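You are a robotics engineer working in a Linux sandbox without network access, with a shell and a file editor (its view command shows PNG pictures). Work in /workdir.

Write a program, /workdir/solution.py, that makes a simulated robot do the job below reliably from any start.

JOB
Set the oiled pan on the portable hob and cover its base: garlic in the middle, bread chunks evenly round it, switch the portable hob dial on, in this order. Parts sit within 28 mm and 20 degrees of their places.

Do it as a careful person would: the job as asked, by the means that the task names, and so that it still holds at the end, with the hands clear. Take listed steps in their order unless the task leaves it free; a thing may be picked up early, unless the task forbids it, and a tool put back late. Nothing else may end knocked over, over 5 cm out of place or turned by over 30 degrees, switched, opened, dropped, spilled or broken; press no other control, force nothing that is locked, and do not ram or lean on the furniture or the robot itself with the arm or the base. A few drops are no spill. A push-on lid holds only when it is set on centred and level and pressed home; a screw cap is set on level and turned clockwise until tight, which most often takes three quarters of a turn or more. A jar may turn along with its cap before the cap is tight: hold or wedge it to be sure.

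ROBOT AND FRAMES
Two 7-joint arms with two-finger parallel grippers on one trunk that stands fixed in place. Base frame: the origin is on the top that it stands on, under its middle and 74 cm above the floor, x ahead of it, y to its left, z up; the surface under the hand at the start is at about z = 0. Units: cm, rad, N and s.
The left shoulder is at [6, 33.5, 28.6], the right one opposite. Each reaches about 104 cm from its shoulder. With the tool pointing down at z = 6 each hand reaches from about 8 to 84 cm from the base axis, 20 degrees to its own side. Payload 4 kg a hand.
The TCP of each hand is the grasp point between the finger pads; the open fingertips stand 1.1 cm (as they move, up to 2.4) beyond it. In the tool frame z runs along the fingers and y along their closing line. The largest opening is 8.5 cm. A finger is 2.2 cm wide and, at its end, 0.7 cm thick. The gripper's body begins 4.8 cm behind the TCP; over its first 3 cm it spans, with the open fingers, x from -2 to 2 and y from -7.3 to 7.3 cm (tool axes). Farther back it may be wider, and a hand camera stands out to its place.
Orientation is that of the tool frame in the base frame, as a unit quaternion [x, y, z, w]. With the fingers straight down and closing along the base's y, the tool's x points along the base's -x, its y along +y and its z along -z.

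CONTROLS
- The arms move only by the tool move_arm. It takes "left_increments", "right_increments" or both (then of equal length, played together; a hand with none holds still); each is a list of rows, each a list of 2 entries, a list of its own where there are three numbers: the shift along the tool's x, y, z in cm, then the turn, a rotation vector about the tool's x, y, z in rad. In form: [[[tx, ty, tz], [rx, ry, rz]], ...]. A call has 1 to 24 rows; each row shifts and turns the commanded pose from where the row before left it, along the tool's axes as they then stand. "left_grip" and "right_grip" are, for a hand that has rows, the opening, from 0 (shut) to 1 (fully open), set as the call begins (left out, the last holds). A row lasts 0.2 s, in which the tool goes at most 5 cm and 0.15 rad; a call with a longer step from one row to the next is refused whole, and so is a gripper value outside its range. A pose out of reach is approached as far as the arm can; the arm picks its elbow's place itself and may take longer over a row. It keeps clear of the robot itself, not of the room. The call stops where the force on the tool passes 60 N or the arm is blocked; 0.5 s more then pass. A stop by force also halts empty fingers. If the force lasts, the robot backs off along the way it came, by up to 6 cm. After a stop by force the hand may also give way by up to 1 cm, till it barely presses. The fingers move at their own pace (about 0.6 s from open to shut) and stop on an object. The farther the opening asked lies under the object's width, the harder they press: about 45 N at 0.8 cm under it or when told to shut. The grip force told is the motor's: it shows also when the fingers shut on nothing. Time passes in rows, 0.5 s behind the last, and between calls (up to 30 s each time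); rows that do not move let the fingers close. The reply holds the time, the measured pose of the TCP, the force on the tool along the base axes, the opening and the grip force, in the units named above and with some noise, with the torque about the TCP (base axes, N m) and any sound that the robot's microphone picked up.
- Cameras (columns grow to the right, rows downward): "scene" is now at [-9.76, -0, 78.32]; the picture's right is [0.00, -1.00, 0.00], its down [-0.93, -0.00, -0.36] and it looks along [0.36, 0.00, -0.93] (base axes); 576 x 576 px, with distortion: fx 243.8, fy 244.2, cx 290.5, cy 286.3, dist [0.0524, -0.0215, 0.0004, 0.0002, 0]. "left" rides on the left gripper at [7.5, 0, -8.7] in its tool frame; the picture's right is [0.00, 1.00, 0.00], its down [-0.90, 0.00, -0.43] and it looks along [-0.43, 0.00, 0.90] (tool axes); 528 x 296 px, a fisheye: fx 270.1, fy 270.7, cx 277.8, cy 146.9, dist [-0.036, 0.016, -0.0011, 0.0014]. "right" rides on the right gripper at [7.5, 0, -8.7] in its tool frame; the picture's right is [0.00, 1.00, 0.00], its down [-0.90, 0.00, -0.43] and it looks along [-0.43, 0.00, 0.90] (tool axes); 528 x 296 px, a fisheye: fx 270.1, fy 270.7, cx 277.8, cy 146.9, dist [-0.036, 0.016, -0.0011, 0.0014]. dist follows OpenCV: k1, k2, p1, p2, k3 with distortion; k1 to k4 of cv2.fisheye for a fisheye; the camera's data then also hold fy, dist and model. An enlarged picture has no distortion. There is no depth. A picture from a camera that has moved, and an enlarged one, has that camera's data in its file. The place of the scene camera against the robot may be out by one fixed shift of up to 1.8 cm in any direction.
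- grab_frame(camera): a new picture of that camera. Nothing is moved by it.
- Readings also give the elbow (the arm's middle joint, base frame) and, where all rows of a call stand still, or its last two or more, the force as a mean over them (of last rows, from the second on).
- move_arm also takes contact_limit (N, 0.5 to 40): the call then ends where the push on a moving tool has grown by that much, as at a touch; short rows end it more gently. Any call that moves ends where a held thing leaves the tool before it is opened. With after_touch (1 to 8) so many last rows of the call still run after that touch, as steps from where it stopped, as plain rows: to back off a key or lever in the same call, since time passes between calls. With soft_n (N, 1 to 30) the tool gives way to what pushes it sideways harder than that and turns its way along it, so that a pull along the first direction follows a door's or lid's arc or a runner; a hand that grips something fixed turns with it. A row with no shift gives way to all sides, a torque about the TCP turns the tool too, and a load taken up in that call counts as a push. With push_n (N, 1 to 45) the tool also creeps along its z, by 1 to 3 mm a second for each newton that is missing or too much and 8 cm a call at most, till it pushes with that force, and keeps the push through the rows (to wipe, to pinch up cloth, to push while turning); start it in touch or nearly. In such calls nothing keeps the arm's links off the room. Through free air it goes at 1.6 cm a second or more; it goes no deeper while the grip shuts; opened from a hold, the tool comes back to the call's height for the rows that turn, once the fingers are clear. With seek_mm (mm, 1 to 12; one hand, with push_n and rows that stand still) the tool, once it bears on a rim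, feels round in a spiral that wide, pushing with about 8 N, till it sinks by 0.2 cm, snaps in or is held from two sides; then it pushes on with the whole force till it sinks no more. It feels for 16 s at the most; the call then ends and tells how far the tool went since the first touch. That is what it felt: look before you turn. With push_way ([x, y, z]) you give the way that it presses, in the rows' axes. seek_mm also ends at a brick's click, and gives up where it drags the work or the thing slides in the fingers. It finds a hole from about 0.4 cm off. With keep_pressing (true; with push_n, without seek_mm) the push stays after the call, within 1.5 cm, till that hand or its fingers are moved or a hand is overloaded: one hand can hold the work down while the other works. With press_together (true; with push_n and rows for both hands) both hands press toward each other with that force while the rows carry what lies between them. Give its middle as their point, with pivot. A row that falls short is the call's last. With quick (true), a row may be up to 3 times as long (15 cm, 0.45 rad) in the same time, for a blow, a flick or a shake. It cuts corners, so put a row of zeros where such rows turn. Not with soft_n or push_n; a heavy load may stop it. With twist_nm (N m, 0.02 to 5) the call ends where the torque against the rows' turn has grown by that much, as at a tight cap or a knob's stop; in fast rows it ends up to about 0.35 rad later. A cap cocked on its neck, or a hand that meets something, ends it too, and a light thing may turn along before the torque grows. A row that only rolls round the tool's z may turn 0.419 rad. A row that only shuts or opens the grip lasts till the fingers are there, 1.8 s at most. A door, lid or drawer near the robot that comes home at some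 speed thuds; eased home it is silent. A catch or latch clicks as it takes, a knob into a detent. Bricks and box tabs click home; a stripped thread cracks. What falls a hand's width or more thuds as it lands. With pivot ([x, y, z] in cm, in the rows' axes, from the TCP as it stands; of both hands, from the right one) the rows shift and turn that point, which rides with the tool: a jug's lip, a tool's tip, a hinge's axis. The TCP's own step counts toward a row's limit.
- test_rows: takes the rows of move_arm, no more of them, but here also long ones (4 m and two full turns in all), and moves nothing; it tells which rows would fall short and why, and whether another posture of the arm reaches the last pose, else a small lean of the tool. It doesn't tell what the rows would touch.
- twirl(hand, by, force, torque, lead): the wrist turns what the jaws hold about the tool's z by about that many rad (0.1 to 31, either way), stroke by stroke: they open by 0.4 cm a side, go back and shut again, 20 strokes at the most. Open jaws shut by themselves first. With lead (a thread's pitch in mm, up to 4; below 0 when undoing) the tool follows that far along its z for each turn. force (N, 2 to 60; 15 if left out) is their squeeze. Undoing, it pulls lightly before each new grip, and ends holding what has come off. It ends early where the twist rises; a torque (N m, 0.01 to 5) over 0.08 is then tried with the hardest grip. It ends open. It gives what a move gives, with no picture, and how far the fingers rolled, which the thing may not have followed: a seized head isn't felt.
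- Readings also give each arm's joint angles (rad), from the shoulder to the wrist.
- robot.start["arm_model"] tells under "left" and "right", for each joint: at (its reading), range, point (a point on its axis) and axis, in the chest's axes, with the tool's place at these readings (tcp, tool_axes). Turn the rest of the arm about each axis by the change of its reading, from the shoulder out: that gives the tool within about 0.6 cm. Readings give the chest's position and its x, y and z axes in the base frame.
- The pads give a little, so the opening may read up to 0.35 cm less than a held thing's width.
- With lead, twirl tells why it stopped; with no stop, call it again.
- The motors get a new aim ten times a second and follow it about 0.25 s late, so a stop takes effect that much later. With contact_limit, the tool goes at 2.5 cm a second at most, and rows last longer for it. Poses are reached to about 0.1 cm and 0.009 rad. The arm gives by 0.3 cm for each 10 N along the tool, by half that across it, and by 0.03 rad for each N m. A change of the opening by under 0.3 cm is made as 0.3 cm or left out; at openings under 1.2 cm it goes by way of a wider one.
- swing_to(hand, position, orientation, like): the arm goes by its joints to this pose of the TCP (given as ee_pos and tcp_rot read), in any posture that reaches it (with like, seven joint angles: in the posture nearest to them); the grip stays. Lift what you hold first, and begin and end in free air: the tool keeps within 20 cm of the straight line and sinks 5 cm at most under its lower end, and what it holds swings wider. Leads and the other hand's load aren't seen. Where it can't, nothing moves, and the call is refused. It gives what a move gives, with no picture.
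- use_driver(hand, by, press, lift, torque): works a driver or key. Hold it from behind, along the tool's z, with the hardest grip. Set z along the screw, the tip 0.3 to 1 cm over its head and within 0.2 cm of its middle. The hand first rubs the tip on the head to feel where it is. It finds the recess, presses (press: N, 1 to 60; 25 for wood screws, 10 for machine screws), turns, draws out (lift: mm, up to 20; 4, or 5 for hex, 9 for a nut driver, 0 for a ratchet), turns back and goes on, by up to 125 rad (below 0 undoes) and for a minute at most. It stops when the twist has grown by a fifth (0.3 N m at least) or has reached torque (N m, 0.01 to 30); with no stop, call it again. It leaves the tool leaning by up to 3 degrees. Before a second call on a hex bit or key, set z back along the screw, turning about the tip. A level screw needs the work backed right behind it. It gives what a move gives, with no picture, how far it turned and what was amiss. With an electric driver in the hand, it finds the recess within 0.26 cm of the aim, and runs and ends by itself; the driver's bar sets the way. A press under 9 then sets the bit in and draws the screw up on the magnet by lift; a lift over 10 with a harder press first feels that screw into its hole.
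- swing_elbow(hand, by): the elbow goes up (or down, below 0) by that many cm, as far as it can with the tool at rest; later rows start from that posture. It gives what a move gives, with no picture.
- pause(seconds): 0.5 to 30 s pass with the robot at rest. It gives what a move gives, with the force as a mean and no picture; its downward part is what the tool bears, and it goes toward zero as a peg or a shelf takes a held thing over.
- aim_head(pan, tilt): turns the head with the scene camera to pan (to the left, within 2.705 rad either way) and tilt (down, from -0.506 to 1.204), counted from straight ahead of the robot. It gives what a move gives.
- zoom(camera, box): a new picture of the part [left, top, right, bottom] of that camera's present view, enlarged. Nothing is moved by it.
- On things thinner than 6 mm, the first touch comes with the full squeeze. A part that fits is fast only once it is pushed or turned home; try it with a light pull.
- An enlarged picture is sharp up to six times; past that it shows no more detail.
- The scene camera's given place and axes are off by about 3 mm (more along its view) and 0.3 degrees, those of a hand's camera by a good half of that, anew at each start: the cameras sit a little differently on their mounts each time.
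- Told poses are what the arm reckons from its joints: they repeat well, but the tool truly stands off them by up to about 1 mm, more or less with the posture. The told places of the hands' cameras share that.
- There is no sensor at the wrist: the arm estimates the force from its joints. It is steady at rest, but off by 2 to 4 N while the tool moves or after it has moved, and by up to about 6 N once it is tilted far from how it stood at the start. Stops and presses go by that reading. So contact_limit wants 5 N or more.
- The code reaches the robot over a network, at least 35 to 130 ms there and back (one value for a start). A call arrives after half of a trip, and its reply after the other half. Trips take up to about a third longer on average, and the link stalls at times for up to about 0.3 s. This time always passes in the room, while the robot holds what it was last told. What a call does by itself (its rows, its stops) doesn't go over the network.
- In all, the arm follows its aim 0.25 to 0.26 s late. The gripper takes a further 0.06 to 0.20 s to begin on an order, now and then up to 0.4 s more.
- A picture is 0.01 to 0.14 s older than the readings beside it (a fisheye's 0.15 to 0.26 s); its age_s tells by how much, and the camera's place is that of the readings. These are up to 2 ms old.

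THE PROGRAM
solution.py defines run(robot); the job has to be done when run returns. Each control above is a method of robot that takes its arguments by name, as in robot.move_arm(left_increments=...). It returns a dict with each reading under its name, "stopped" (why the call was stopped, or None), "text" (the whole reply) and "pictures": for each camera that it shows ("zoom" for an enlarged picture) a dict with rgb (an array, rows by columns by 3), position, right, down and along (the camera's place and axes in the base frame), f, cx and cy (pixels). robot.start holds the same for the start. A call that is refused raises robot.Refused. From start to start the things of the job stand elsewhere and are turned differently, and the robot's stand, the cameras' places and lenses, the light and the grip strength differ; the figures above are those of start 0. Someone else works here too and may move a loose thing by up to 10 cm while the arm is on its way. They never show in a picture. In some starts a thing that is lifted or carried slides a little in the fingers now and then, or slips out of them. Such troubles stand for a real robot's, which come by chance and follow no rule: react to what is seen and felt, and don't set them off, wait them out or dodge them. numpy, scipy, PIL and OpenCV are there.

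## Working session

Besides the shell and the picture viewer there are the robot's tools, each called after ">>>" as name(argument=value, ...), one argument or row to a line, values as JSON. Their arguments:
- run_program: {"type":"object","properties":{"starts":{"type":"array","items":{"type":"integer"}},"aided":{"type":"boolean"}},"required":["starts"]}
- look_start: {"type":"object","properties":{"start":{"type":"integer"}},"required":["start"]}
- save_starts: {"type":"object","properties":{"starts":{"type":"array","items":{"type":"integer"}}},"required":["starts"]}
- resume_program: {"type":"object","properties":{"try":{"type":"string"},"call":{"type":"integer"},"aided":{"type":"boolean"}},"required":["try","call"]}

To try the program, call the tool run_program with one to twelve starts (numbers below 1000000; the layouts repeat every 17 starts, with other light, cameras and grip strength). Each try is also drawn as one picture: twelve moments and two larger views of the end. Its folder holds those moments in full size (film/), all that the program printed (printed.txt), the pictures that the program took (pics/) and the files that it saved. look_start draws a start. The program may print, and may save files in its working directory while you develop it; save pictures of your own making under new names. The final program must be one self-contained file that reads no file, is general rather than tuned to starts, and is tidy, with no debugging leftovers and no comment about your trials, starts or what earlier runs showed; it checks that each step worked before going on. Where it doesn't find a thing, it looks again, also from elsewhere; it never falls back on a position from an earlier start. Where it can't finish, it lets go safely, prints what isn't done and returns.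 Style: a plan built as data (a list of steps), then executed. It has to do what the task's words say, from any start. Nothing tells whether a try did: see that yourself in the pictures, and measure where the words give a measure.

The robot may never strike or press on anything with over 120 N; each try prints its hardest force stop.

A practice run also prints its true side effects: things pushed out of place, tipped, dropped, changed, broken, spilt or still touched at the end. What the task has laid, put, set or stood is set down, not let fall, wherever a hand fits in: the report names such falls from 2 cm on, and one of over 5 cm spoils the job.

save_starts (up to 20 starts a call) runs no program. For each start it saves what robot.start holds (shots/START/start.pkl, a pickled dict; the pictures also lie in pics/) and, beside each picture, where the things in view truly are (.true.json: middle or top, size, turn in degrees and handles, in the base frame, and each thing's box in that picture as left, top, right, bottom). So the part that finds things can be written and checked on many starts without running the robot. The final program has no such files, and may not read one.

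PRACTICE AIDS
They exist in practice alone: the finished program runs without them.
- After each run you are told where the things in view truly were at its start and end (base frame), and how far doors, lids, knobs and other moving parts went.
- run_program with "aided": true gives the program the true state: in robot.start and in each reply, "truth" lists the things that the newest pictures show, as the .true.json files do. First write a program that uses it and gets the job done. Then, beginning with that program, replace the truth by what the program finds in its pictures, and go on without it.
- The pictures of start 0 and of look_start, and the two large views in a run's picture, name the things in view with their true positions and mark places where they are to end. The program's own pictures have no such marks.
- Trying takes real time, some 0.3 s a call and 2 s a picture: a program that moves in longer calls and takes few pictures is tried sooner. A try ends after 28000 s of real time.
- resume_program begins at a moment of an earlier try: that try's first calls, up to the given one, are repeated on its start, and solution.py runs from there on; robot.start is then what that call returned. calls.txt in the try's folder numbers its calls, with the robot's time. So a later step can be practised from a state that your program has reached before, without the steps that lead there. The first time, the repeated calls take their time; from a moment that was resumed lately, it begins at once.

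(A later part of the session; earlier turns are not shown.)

```bash
cd /workdir && cat dev/p8_job.py
```

```text
# ------------------------------------------------------------------ the job

OVERVIEW, CLOSE_UP = 44, 25
PAN_LOOKOUTS = [(44, 38), (24, 38)], [(52, 22), (32, 22), (32, 48)]
HOB_LOOKOUTS = [(40, -8), (22, -8)], [(32, 12), (32, -28), (50, -8)]
FOOD_LOOKOUTS = ([(22, -12), (22, -38), (42, -38), (42, -12)],
                 [(32, -25), (50, -25), (32, -54), (14, -52), (14, -20), (14, 6), (50, 8)])
TOUCH = 6.0


def placed(frame, goal, far=1.3, turn=np.radians(12)):
    return np.less(apart(frame, goal), (far, turn)).all()


class Cook:
    """The steps of the job. Each looks first, does what is still to do, and raises Trouble if that fails."""

    def __init__(self, robot):
        self.left, self.right = Arm(robot, "left"), Arm(robot, "right")
        self.room = Room([self.left, self.right])
        self.kinds = {kind.name: kind for kind in (Clove(), Chunk())}
        self.white, self.load, self.surveyed = {}, None, False

    # ---- getting about

    def travel(self, arm, goal):
        if placed(arm.pose, goal, 0.15, 0.02):
            return
        balls, solids = hand_balls(arm.opening), self.room.solids(arm, self.load and self.load.part)
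        if clearance(solids, goal, balls) <= 0:
            raise Trouble(f"the {arm.side} hand has no room where it should go")
        if self.load:
            balls = np.vstack([balls, [*inv(self.load.grip)[:3, 3], self.load.part.kind.radius]])
        for _ in range(2):
            if not arm.at_ease:
                self.unwind(arm)
            arm.follow(arm.route(goal, solids, balls, low=bool(self.load)))
            arm.lift_elbow()
            if arm.at_ease:
                return
        raise Trouble(f"the {arm.side} arm does not keep its posture")

    def unwind(self, arm):
        """Raise a hand clear of everything, and swing its arm into the upright posture."""
        arm.slide(raised(arm.pose, max(38 - arm.pose[2, 3], 1)), slack=np.inf)
        if arm.pose[2, 3] < 24:
            raise Trouble(f"the {arm.side} hand does not rise")
        arm.swing(arm.aimed_at(np.array([36, np.sign(arm.foot[1]) * 38, 0]), OVERVIEW + 3))

    def view(self, arm, point, distance, yaw=0.0):
        """Take the camera over a point, if there is room for the hand; tells whether there was."""
        goals = np.array([arm.aimed_at(point, distance, yaw, pitch) for pitch in (0.25, 0.1, -0.05, 0.45, -0.25)])
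        usable = arm.reaches(goals[:, None]) & (clearance(self.room.solids(arm), goals, hand_balls(FULL_OPENING)) > 3.5)
        if usable.any():
            self.travel(arm, goals[usable.argmax()])
        return usable.any()

    def tour(self, arm, spots, level=0.0):
        """Take the arm's open hand over each spot in turn, leaving out those that it cannot get to."""
        if arm.opening < FULL_OPENING - 0.3:
            arm.grip(FULL_OPENING)
        for x, y in spots:
            with suppress(Trouble):
                if self.view(arm, np.array([x, y, level]), OVERVIEW):
                    yield arm

    def park(self, arm):
        self.travel(arm, arm.aimed_at(np.array([26, np.sign(arm.foot[1]) * 38, 0]), OVERVIEW))

    def get_ready(self):
        for arm in (self.left, self.right):
            self.unwind(arm)

    # ---- the hob and its dial

    def find_hob(self):
        """Find the hob. Two views of its dial from opposite sides also tell how the camera sits on its mount."""
        arm, views = self.right, []
        for spots in HOB_LOOKOUTS:
            views += [arm.look_wide() for _ in self.tour(arm, spots)]
            self.room.hob = find_hob(views) if views else None
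            if self.room.hob is not None:
                break
        else:
            raise Trouble("the hob is not to be seen")
        (first, one), (second, other) = [(self.look_at_dial(side), arm.pose) for side in (-1, 1)]
        shift = np.linalg.lstsq((other - one)[:2, :3], (first - second)[:2, 3], rcond=0.1)[0]
        if length(shift) < 0.8:
            arm.lens_shift += shift
            self.room.hob[:2, 3] += (first[:3, 3] + one[:3, :3] @ shift - self.room.dial)[:2]

    def look_at_dial(self, side):
        """The dial's frame, seen with the camera to the left (1) or the right (-1) of the arm."""
        arm, point = self.right, self.room.dial
        seen = self.view(arm, point, CLOSE_UP, np.arctan2(*(point - arm.shoulder)[1::-1]) + side * np.pi / 2)
        dial = find_dial(arm.look_closely(point, 4.2), point) if seen else None
        if dial is None:
            raise Trouble("the dial's pointer is not to be seen")
        return dial

    def switch_on(self):
        arm, room, opening = self.right, self.room, 2 * DIAL_RADIUS + 1.4
        for side in (-1, -1, 1, 1):
            dial = self.look_at_dial(side)
            turn = wrapped(yaw_of(room.hob) + DIAL_ON - yaw_of(dial))
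            if abs(turn) < 0.1:
                return
            tools = downward(dial[:3, 3] + (fingertip(2 * DIAL_RADIUS) - 1.4) * UP,
                             np.add.outer(turns(24), np.linspace(0, turn - 0.14, 10)))
            gaps = clearance(room.solids(arm), raised(tools, 2.5), hand_balls(opening + 4)).min(1)
            path = tools[np.argmax(np.where(arm.reaches(tools) & arm.reaches(raised(tools, APPROACH)), gaps, -9))]
            arm.grip(opening)
            self.travel(arm, raised(path[0], LIFT))
            arm.slide(path[0], contact_limit=2 * TOUCH)
            arm.grip(2 * DIAL_RADIUS - 0.5)
            arm.follow(line(arm.pose, path[-1], turn_step=0.06), slack=np.inf, twist_nm=0.6)
            arm.grip(opening)
            arm.slide(raised(arm.pose, LIFT))
        raise Trouble("the dial does not stay at ON")

    # ---- the pan

    def measure_pan(self, arm, near):
        """Whether views from either side of a point show the pan there; notes its pose."""
        views = [arm.look_wide() for _ in self.tour(arm, [near[:2] + (side, 0) for side in (10, -10)], near[2])]
        pan = find_pan(views, self.white[arm], near, 4) if views else None
        if pan is not None:
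            self.room.note_pan(pan)
        return pan is not None

    def find_pan(self):
        self.park(self.right)
        arm, views = self.left, []
        for spots in PAN_LOOKOUTS:
            views += [arm.look_wide() for _ in self.tour(arm, spots)]
            if not views:
                continue
            self.white.setdefault(arm, table_tone(views))
            oil, oily = find_oil(views, self.white[arm], np.array([35, 28, 0]), 34)
            near = oil[:3, 3] * [1, 1, 0]
            if HOB_TOP in self.room.levels_at(near, -4, pan=False):
                near = find_oil(views, self.white[arm], near + HOB_TOP * UP, 6)[0][:3, 3] - PAN_FLOOR * UP
            if self.measure_pan(arm, near):
                return
        raise Trouble("the pan is not to be seen")

    def pan_is_set(self):
        hob = self.room.hob
        return self.measure_pan(self.right, hob[:3, 3]) and placed(self.room.pan, hob @ spin(2, HANDLE_HEADING), 1.8)

    def set_pan(self):
        goal = self.room.hob @ spin(2, HANDLE_HEADING)
        for _ in range(3):
            self.find_pan()
            if placed(self.room.pan, goal, 1.2, 0.1):
                break
            self.carry_pan(goal)
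            if placed(self.room.pan, goal):
                break
        self.park(self.left)
        if not self.pan_is_set():
            raise Trouble("the pan is not square on the ring")

    def carry_pan(self, goal):
        arm, room = self.left, self.room
        grip, path = room.pan_move(arm, goal)
        arm.grip(3.0)
        self.travel(arm, backed(room.pan @ grip, APPROACH))
        for goal_tool in (backed(room.pan @ grip, 4), room.pan @ grip):
            arm.slide(goal_tool, contact_limit=2 * TOUCH)
            oil, oily = find_oil([arm.look()], self.white[arm], room.pan[:3, 3], 3)
            if oily < 0.25 or length((oil - room.pan)[:2, 3]) > 1.4:
                raise Trouble("the pan has been moved")
        arm.grip(0)
        if arm.opening < 0.12:
            raise Trouble("the fingers missed the pan's rim")
        try:
            arm.follow([frame @ grip for frame in path], slack=1.2)
        finally:
            self.lower_pan(grip)

    def lower_pan(self, grip):
        """Set the pan down on what is under it, and take the fingers off its rim."""
        arm = self.left
        pan = arm.pose @ inv(grip)
        drop = pan[2, 3] - max(self.room.levels_at(pan[:3, 3], OIL_RADIUS, pan=False))
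        if arm.opening > 0.12:
            arm.slide(raised(arm.pose, -drop - 0.1), 0.4, slack=np.inf, contact_limit=8)
        self.room.pan = raised(pan, -drop)
        arm.grip(3.0)
        arm.slide(backed(arm.pose, APPROACH))

    # ---- finding the garlic and the bread

    def survey(self):
        """Find the board, the leaflet and all parts, from further places if some are missing or in doubt."""
        arm, room, views, tiles = self.right, self.room, [], []
        over_pan = [room.pan[:2, 3] + (side, 0) for side in (-5, 5)] if room.pan is not None else []
        for spots, least in ((over_pan + FOOD_LOOKOUTS[0], 1.1), (FOOD_LOOKOUTS[1], 0.8)):
            for _ in self.tour(arm, spots):
                views.append(arm.look_wide())
                tiles.append(arm.look_sharp())
            if not views:
                continue
            self.white.setdefault(arm, table_tone(views))
            room.board = find_board(views, self.white[arm])
            if room.leaflet is None:
                room.leaflet = find_leaflet([view for view in views if view.eye[0] > 35])
            wanted = {kind: sum(place[0] == name for place in PLACES) for name, kind in self.kinds.items()}
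            candidates = [pair for kind, count in wanted.items() for pair in self.parts_in(tiles, kind, count)]
            room.parts = most_convincing(candidates, wanted, least)
            if len(room.parts) == len(PLACES):
                break
        self.surveyed = True

    def sights(self, kind, pictures, near, most=4):
        showing = [picture for picture in pictures if picture.shows(near, 1.5 * picture.scale_at(near))]
        return [Sight(kind, picture, self.white[self.right], near, self.room.covers(near))
                for picture in sorted(showing, key=lambda picture: length(picture.eye - near))[:most]]

    def parts_in(self, tiles, kind, count):
        """What may be parts of a kind in some pictures, where they were last seen or anywhere else, with their merits."""
        room, found = self.room, []
        for frame in [part.frame for part in room.parts if part.kind is kind]:
            if sights := self.sights(kind, tiles, frame[:3, 3], 3):
                again = refit_part(sights, frame, [0.2, 0.2, 0, 0, 0, 0.12])
                if quality(sights, again) > kind.convincing:
                    found.append((frame if placed(again, frame, 0.4, 0.17) else again, quality(sights, again) + 0.1))
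        for tile in tiles if len(found) < count else ():
            pixel = (tile.eye[2] - 2) / tile.focal[0]
            for at in kind.likely_pixels(tile.rgb, self.white[self.right], pixel):
                for near in room.places_under(tile, at, kind.stand):
                    if any(length(near - frame[:3, 3]) < 1.5 for frame, _ in found) or not tile.shows(near, 1.5 / pixel):
                        continue
                    sights = self.sights(kind, tiles, near, 3)
                    frame = sights and fit_part(kind, sights, near, room.levels_at(near))
                    if sights and room.could_hold(frame[:3, 3]):
                        found.append((frame, quality(sights, frame) + 0.03 * len(sights)))
        doubts = [sum(length(frame[:3, 3] - spot) < 2 for spot in room.vacant_spots) for frame, _ in found]
        return [(Part(kind, frame), merit / kind.convincing - 0.25 * doubt) for (frame, merit), doubt in zip(found, doubts)]

    def examine(self, part):
        """Fit a part's pose to close views of it; one that leans gets more views."""
        arm, room, kind = self.right, self.room, part.kind
        near, pictures = part.frame[:3, 3], []
        room.vacant_spots.append(near)
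        for count in (2, 4):
            while len(pictures) < count:
                self.travel(arm, room.next_view(arm, part, CLOSE_UP, pictures))
                pictures.append(arm.look_closely(near, 5.2))
            sights = self.sights(kind, pictures, near)
            frame = fit_part(kind, sights, near, room.levels_at(near))
            if quality(sights, frame) > kind.convincing and tilt_of(frame) < 0.1:
                break
        others = [other for other in room.parts if other is not part]
        if quality(sights, frame) < 0.85 * kind.convincing or overlaps(Part(kind, frame), others):
            raise Trouble(f"a {kind.name} is not where it was seen")
        room.vacant_spots = [spot for spot in room.vacant_spots[:-1] if length(spot - frame[:3, 3]) > 3]
        part.frame = frame

    def glance(self, part):
        """Whether one look from where the hand is shows a part about where it is thought to be; corrects its pose."""
        near = part.frame[:3, 3]
        sights = self.sights(part.kind, [self.right.look_closely(near, 4.6)], near)
        if not sights:
            return False
        frame = refit_part(sights, part.frame, [0.2, 0.2, 0, 0, 0, 0.12])
        if quality(sights, frame) < part.kind.convincing or not placed(frame, part.frame, 0.7, 0.25):
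            return False
        part.frame = frame
        return True

    # ---- moving them

    def reach_for(self, move):
        """Bring the open fingers before a part; tells whether it still lies as it did when the move was planned."""
        arm, part, planned = self.right, move.part, move.part.frame
        arm.grip(move.width + 2 * move.gap)
        self.travel(arm, backed(planned @ move.grip, APPROACH))
        if self.glance(part):
            part.frame = between(planned, part.frame, 0.4)
        else:
            self.examine(part)
            self.travel(arm, backed(planned @ move.grip, APPROACH))
        return placed(part.frame, planned, 0.7, 0.25)

    def pick(self, move):
        arm, part = self.right, move.part
        tool = part.frame @ move.grip
        self.room.failed_grips.append(tool)
        arm.slide(backed(tool, 3.5))
        arm.slide(tool, slack=0.35, contact_limit=TOUCH)
        if move.width > SHUT and not arm.close_gently(move.width, part.kind.squeeze):
            raise Trouble(f"the fingers found no {part.kind.name}")
        if move.lifted:
            self.load = move
            arm.slide(raised(arm.pose, LIFT), 1.0)

    def holds(self):
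        """Whether the part is still between the fingers. Where the force is too faint to tell, the camera does."""
        arm, kind = self.right, self.load.part.kind
        if arm.squeeze() > FAINT_SQUEEZE:
            return True
        frame = arm.pose @ inv(self.load.grip)
        fingers = np.split(carry(arm.pose, hand_balls(arm.opening)[:2 * len(FINGER), :3]), 2)
        sight = Sight(kind, arm.look_closely(frame[:3, 3], 4.2), self.white[arm], frame[:3, 3], fingers)
        return quality([sight], frame) > 0.1

    def put(self, goal):
        """Take the part in the hand to a pose, and let go of it there."""
        arm, move = self.right, self.load
        tool = raised(goal @ move.grip, 0.1)
        self.travel(arm, raised(tool, LIFT))
        if not self.holds():
            raise Trouble(f"the {move.part.kind.name} has slipped")
        arm.slide(raised(tool, 3.0))
        arm.slide(tool, 0.4, slack=1.5, contact_limit=TOUCH)
        self.release(move)

    def shove(self, move):
        """Take a part along its surface. If it turns loose in the fingers, they still push it on."""
        arm = self.right
        for _ in range(3):
            arm.slide(move.goal @ move.grip, 0.4, slack=np.inf, contact_limit=TOUCH)
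            if "held thing" not in (arm.reply["stopped"] or ""):
                break
        self.release(move)

    def release(self, move):
        arm = self.right
        frame = arm.pose @ inv(move.grip)
        for gap in (RELEASE_GAP, 0.3, 0.5):
            arm.grip(max(move.width + 2 * gap, arm.opening + 0.35))
            if arm.squeeze() < FAINT_SQUEEZE:
                break
        move.part.frame, self.load = raised(frame, -0.1), None
        arm.follow(line(arm.pose, backed(arm.pose, 3), 1.2) + line(backed(arm.pose, 3), backed(arm.pose, APPROACH)))

    def goal_of(self, place):
        name, frame = place
        return raised(self.room.pan @ spin(2, -HANDLE_HEADING) @ frame, PAN_FLOOR + self.kinds[name].stand)

    def part_at(self, place):
        return next((part for part in self.room.parts
                     if part.kind.name == place[0] and placed(part.frame, self.goal_of(place))), None)

    def take_stock(self):
        if not self.pan_is_set():
            self.set_pan()
        self.survey()

    def part_for(self, place):
        """The part to move next for a place: one that lies in its way, or else a spare one of its kind."""
        goal, settled = self.goal_of(place), [self.part_at(other) for other in PLACES]
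        spare = [part for part in self.room.parts if part not in settled]
        choice = ([part for part in spare if length((part.frame - goal)[:2, 3]) < 4]
                  or [part for part in spare if part.kind.name == place[0]])
        if not choice:
            raise Trouble(f"no {place[0]} is to be seen")
        return self.room.choose(self.right, choice, goal, sum(map(bool, settled)) > len(PLACES) / 2)

    def move_of_neighbour(self, part, goal):
        """A move that takes away a chunk which keeps the fingers from a part."""
        other = self.room.blocker(self.right, part, goal)
        if other:
            self.examine(other)
            if move := self.room.move_nearer(self.right, other, goal):
                return move
        raise Trouble(f"the fingers cannot get at a {part.kind.name}")

    def lay(self, place):
        """Bring a part to a place in the pan: at once if one grip suits both ends, else by way of a free spot."""
        if not self.surveyed:
            self.take_stock()
        arm, room, goal, aside = self.right, self.room, self.goal_of(place), None
        for _ in range(8):
            if self.part_at(place):
                return
            part = self.part_for(place)
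            if part is not aside:
                self.examine(part)
            if self.part_at(place):
                return
            direct = part.kind.name == place[0] and room.move_to(arm, part, goal, 8.0 if part is aside else 5.0)
            move = direct or room.move_nearer(arm, part, goal) or self.move_of_neighbour(part, goal)
            if self.reach_for(move):
                self.pick(move)
                if move.lifted:
                    self.put(move.goal)
                else:
                    self.shove(move)
                if not direct or not self.glance(part):
                    self.examine(move.part)
                    aside = move.part
                room.forget_failed_grips()
        raise Trouble(f"the {place[0]} does not stay in its place")

    def check_base(self):
        """Look at the pan and all that is in it afresh, and put right what has shifted or has had to make room."""
        self.take_stock()
        for place in 2 * PLACES:
            self.lay(place)

    # ---- after trouble, and at the end

    def put_back(self):
        """Set what the right hand holds down where it came from or, failing that, on what is under it."""
        try:
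            self.put(self.load.part.frame)
        except Trouble:
            if self.load and self.holds():
                self.right.slide(raised(self.right.pose, -self.right.pose[2, 3]), 0.5, slack=np.inf, contact_limit=TOUCH)
                self.release(self.load)

    def let_go(self):
        """Put back what the right hand holds, and draw both hands up."""
        self.surveyed = False
        if self.load and self.holds():
            self.put_back()
        self.load = None
        for arm in (self.left, self.right):
            if arm.pose[2, 3] < 18:
                arm.grip(arm.opening + 0.5)
                arm.slide(backed(arm.pose, 5), slack=np.inf)
                arm.slide(raised(arm.pose, max(24 - arm.pose[2, 3], 1)), slack=np.inf)

    def withdraw(self):
        for arm in (self.right, self.left):
            self.park(arm)


PLACES = [("garlic clove", spin(2, GARLIC_HEADING))] + [
    ("bread chunk", spin(2, np.radians(turn)) @ pose((radius, 0, 0))) for radius, turn in BREAD_PLACES]

PLAN = [
    ("raise the hands", Cook.get_ready),
    ("find the hob", Cook.find_hob),
    ("find the garlic and the bread", Cook.survey),
    ("set the pan on the hob", Cook.set_pan),
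    *[(f"lay a {place[0]} in place {number}", Cook.lay, place) for number, place in enumerate(PLACES)],
    ("check the pan's base", Cook.check_base),
    ("switch the hob on", Cook.switch_on),
    ("draw the hands back", Cook.withdraw),
]
LET_GO = "let go", Cook.let_go
RETRIES = 16


def run(robot):
    """Work through the plan. After a step that fails, the hands let go and the step starts again with a fresh look."""
    cook = Cook(robot)

    def succeeds(title, action, *details):
        try:
            action(cook, *details)
        except Exception as trouble:
            print(f"{title}: {trouble}")
            return False
        return True

    for number, step in enumerate(PLAN):
        if not succeeds(*step) and not any(succeeds(*LET_GO) and succeeds(*step) for _ in range(RETRIES)):
            if succeeds(*LET_GO):
                succeeds(*PLAN[-1])
            print("Not done:", "; ".join(title for title, *_ in PLAN[number:]))
            return
    print("Done: the pan is on the hob with its base covered, and the hob is on.")
```

```bash
cd /workdir && cat dev/p4_fit.py | head -120; cat dev/cover.py; cat dev/t9.py
```

```text
# ------------------------------------------------------------------ fitting shapes to pictures

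def blurred(image, width):
    return cv2.GaussianBlur(image, (0, 0), width)


def tones(rgb, white=0.0):
    """Redness, yellowness and brightness on a log scale, counted from those of the table."""
    red, green, blue = np.moveaxis(np.log(rgb.astype(np.float32) + 8), -1, 0)
    return np.stack([red - green, green - blue, green], -1) - np.float32(white)


def slopes(image):
    return cv2.Sobel(image, -1, 1, 0) / 8, cv2.Sobel(image, -1, 0, 1) / 8


def traits(rgb, white):
    """For each pixel its tones, near and wide, and how rough the picture is in its smoothest direction."""
    tone = tones(rgb, white)
    across, down = slopes(np.sqrt(rgb[..., 1].astype(np.float32)))
    rough = []
    for width in (1.0, 2.5):
        a, b, c = (blurred(moment, width) for moment in (across * across, down * down, across * down))
        rough.append(np.log((a + b) / 2 - np.hypot((a - b) / 2, c) + 1e-3) / 8 + 0.5)
    return np.dstack([blurred(tone, 0.6), blurred(tone, 2.5), *rough])


def bread_shares(rgb, white):
    """For each pixel the chances that it shows background, crumb, crust or the cut underside of a chunk."""
    hidden = np.maximum(traits(rgb, white) @ BREAD_NET[:, :8].T + BREAD_NET[:, 8], 0)
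    odds = np.exp(np.clip(hidden @ BREAD_NET[:, 9:], -30, 30))
    odds = np.dstack([np.ones_like(odds[..., 0]), odds])
    return odds / odds.sum(-1, keepdims=True)


def outline(pixels):
    """The convex outlines of many sets of pixels."""
    ways = heading(np.arange(32) * np.pi / 16)[:, :2]
    return np.take_along_axis(pixels, np.argmax(ways @ np.swapaxes(pixels, 1, 2), axis=2)[..., None], axis=1)


def along_edges(image, polygons):
    """The image's mean on each edge of many polygons, and the edges."""
    edges = np.roll(polygons, -1, 1) - polygons
    at = (polygons[:, :, None] + edges[:, :, None] * [[1 / 6], [1 / 2], [5 / 6]]).astype(np.float32)
    values = cv2.remap(image, at.reshape(len(at), -1, 2), None, cv2.INTER_LINEAR, borderMode=cv2.BORDER_REPLICATE)
    return values.reshape(*at.shape[:3], *image.shape[2:]).mean(2), edges


def row_sums(image):
    """Running sums along the rows, by which an image is summed over a polygon from its edges alone."""
    image = image.astype(np.float32)
    image[[0, -1]] = image[:, [0, -1]] = 0
    return np.cumsum(image, axis=1) - image / 2


def enclosed(sums, polygons):
    """An image's sum within each polygon, and the polygon's area; both are negative for one seen from behind."""
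    values, edges = along_edges(sums, polygons)
    return (values * edges[..., 1]).sum(1), ((polygons[..., 0] + edges[..., 0] / 2) * edges[..., 1]).sum(1)


def peaks(image, spacing, least, count):
    """The pixels (column, row) of an image's highest summits."""
    tops = (image > least) & (image == cv2.dilate(image, np.ones((2 * int(spacing) + 1,) * 2)))
    return np.argwhere(tops)[np.argsort(-image[tops])[:count], ::-1]


def jittered(frames, steps):
    """Each frame shifted and turned about its own origin by each of its steps."""
    rotations = Rotation.from_rotvec(steps[..., 3:].reshape(-1, 3)).as_matrix().reshape(*steps.shape[:2], 3, 3)
    result = np.repeat(frames[:, None], steps.shape[1], axis=1)
    result[..., :3, :3] = rotations @ result[..., :3, :3]
    result[..., :3, 3] += steps[..., :3]
    return result


def polished(score, frames, spread, rounds=14):
    """The frames moved uphill on a score by a narrowing random search, with their scores."""
    random = np.random.default_rng(0)
    for narrow in 0.82 ** np.arange(rounds):
        steps = random.normal(size=(len(frames), 48, 6)) * narrow * np.array(spread)
        ranks = np.argsort(-score(jittered(frames, steps).reshape(-1, 4, 4)).reshape(len(frames), -1))
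        frames = jittered(frames, np.take_along_axis(steps, ranks[:, :6, None], 1).mean(1, keepdims=True))[:, 0]
    return frames, score(frames)


def edge_field(rgb):
    """For each pixel the doubled direction of the edge through it; faint and stark edges count nearly alike."""
    across, down = slopes(blurred(np.sqrt(rgb.astype(np.float32)), 0.8))
    energy = (across ** 2 + down ** 2).sum(-1)
    field = np.dstack([(down ** 2 - across ** 2).sum(-1), -2 * (across * down).sum(-1)])
    return blurred(field / (0.4 * energy + 0.8 * blurred(energy, 3) + 0.01)[..., None], 1.5) * 1.4


def unlike_garlic(rgb, white):
    """How much each pixel is too colourful, too dark or too rough to be garlic."""
    red, yellow, bright, *_, rough, _ = np.moveaxis(traits(rgb, white), -1, 0)
    return np.clip(np.max([abs(red) / 0.1 - 1.5, abs(yellow) / 0.15 - 2, -2 * bright - 3.4, 6 * rough], axis=0), 0, 1)


def edge_support(field, polygons):
    """The share of each polygon's rim that runs along edges."""
    values, edges = along_edges(field, polygons)
    x, y, size = edges[..., 0], edges[..., 1], length(edges) + 1e-9
    return ((values[..., 0] * (x * x - y * y) + values[..., 1] * 2 * x * y) / size).sum(1) / size.sum(1)
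__name__='x'
exec(open('/workdir/dev/t9.py').read())
def case(n):
    rng=np.random.default_rng(n); s=int(rng.integers(17)); c,r=setup(s); OUT.clear()
    r.note_pan(W['pan']); W['pan']=r.hob@spin(2,HANDLE_HEADING); r.note_pan(W['pan']); c.park(c.left); c.white={c.left:0,c.right:0}
    G=[p for p in W['parts'] if p.kind.name[0]=='g']; B=[p for p in W['parts'] if p.kind.name[0]=='b']; rng.shuffle(B); order=G+B
    k=0 if n%3==0 else int(rng.integers(1,9))
    for p,pl in zip(order[:k],PLACES): p.frame=c.goal_of(pl)
    p=order[k]; a=p.frame[:3,3]; at=a+rng.random()**1.3*(c.goal_of(PLACES[k])[:3,3]-a)+rng.normal(0,7,3)
    if len(sys.argv)>3: at=r.hob[:3,3]+[rng.uniform(-14,8),-14.7,0]
    F=pose([*at[:2],16],Rotation.random(random_state=n).as_matrix())
    p.frame=settle(r,p,F,rng); 
    if tilt_of(p.frame)<.3: land(c,p,p.frame)
    r.parts=[Part(q.kind,q.frame) for q in W['parts']]; c.surveyed=True
    head=f"{n} s{s} k{k} hob{r.hob[:2,3].round().tolist()} {p.kind.name[0]} {p.frame[:3,3].round(1).tolist()} t{np.degrees(tilt_of(p.frame)):.0f}"
    ch=Room.choose; Room.choose=lambda r,arm,parts,goal,cr:min(parts,key=lambda q:length((q.frame-p.frame)[:3,3])); t=time.time(); ok='FAIL'
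    for _ in range(2):
        try: c.lay(PLACES[k]); ok='ok'; break
        except Trouble as e: OUT.append('!'+str(e)[:50]); c.let_go()
    Room.choose=ch
    pr(ok,head,f'{time.time()-t:.0f}s |',' | '.join(OUT)[:330],flush=True)
for n in (range(int(sys.argv[1]),int(sys.argv[2])) if sys.argv[1]!="l" else eval(sys.argv[2])): case(n)
__name__='x'
exec(open('/workdir/dev/sim.py').read()); from builtins import print as pr
def setup(s):
    world(s); c=Cook(Fake(s)); c.get_ready(); r=c.room; r.hob,r.board,r.leaflet=W['hob'],W['board'],W['leaflet']; r.parts=[Part(p.kind,p.frame) for p in W['parts']]; c.park(c.right); return c,r
```

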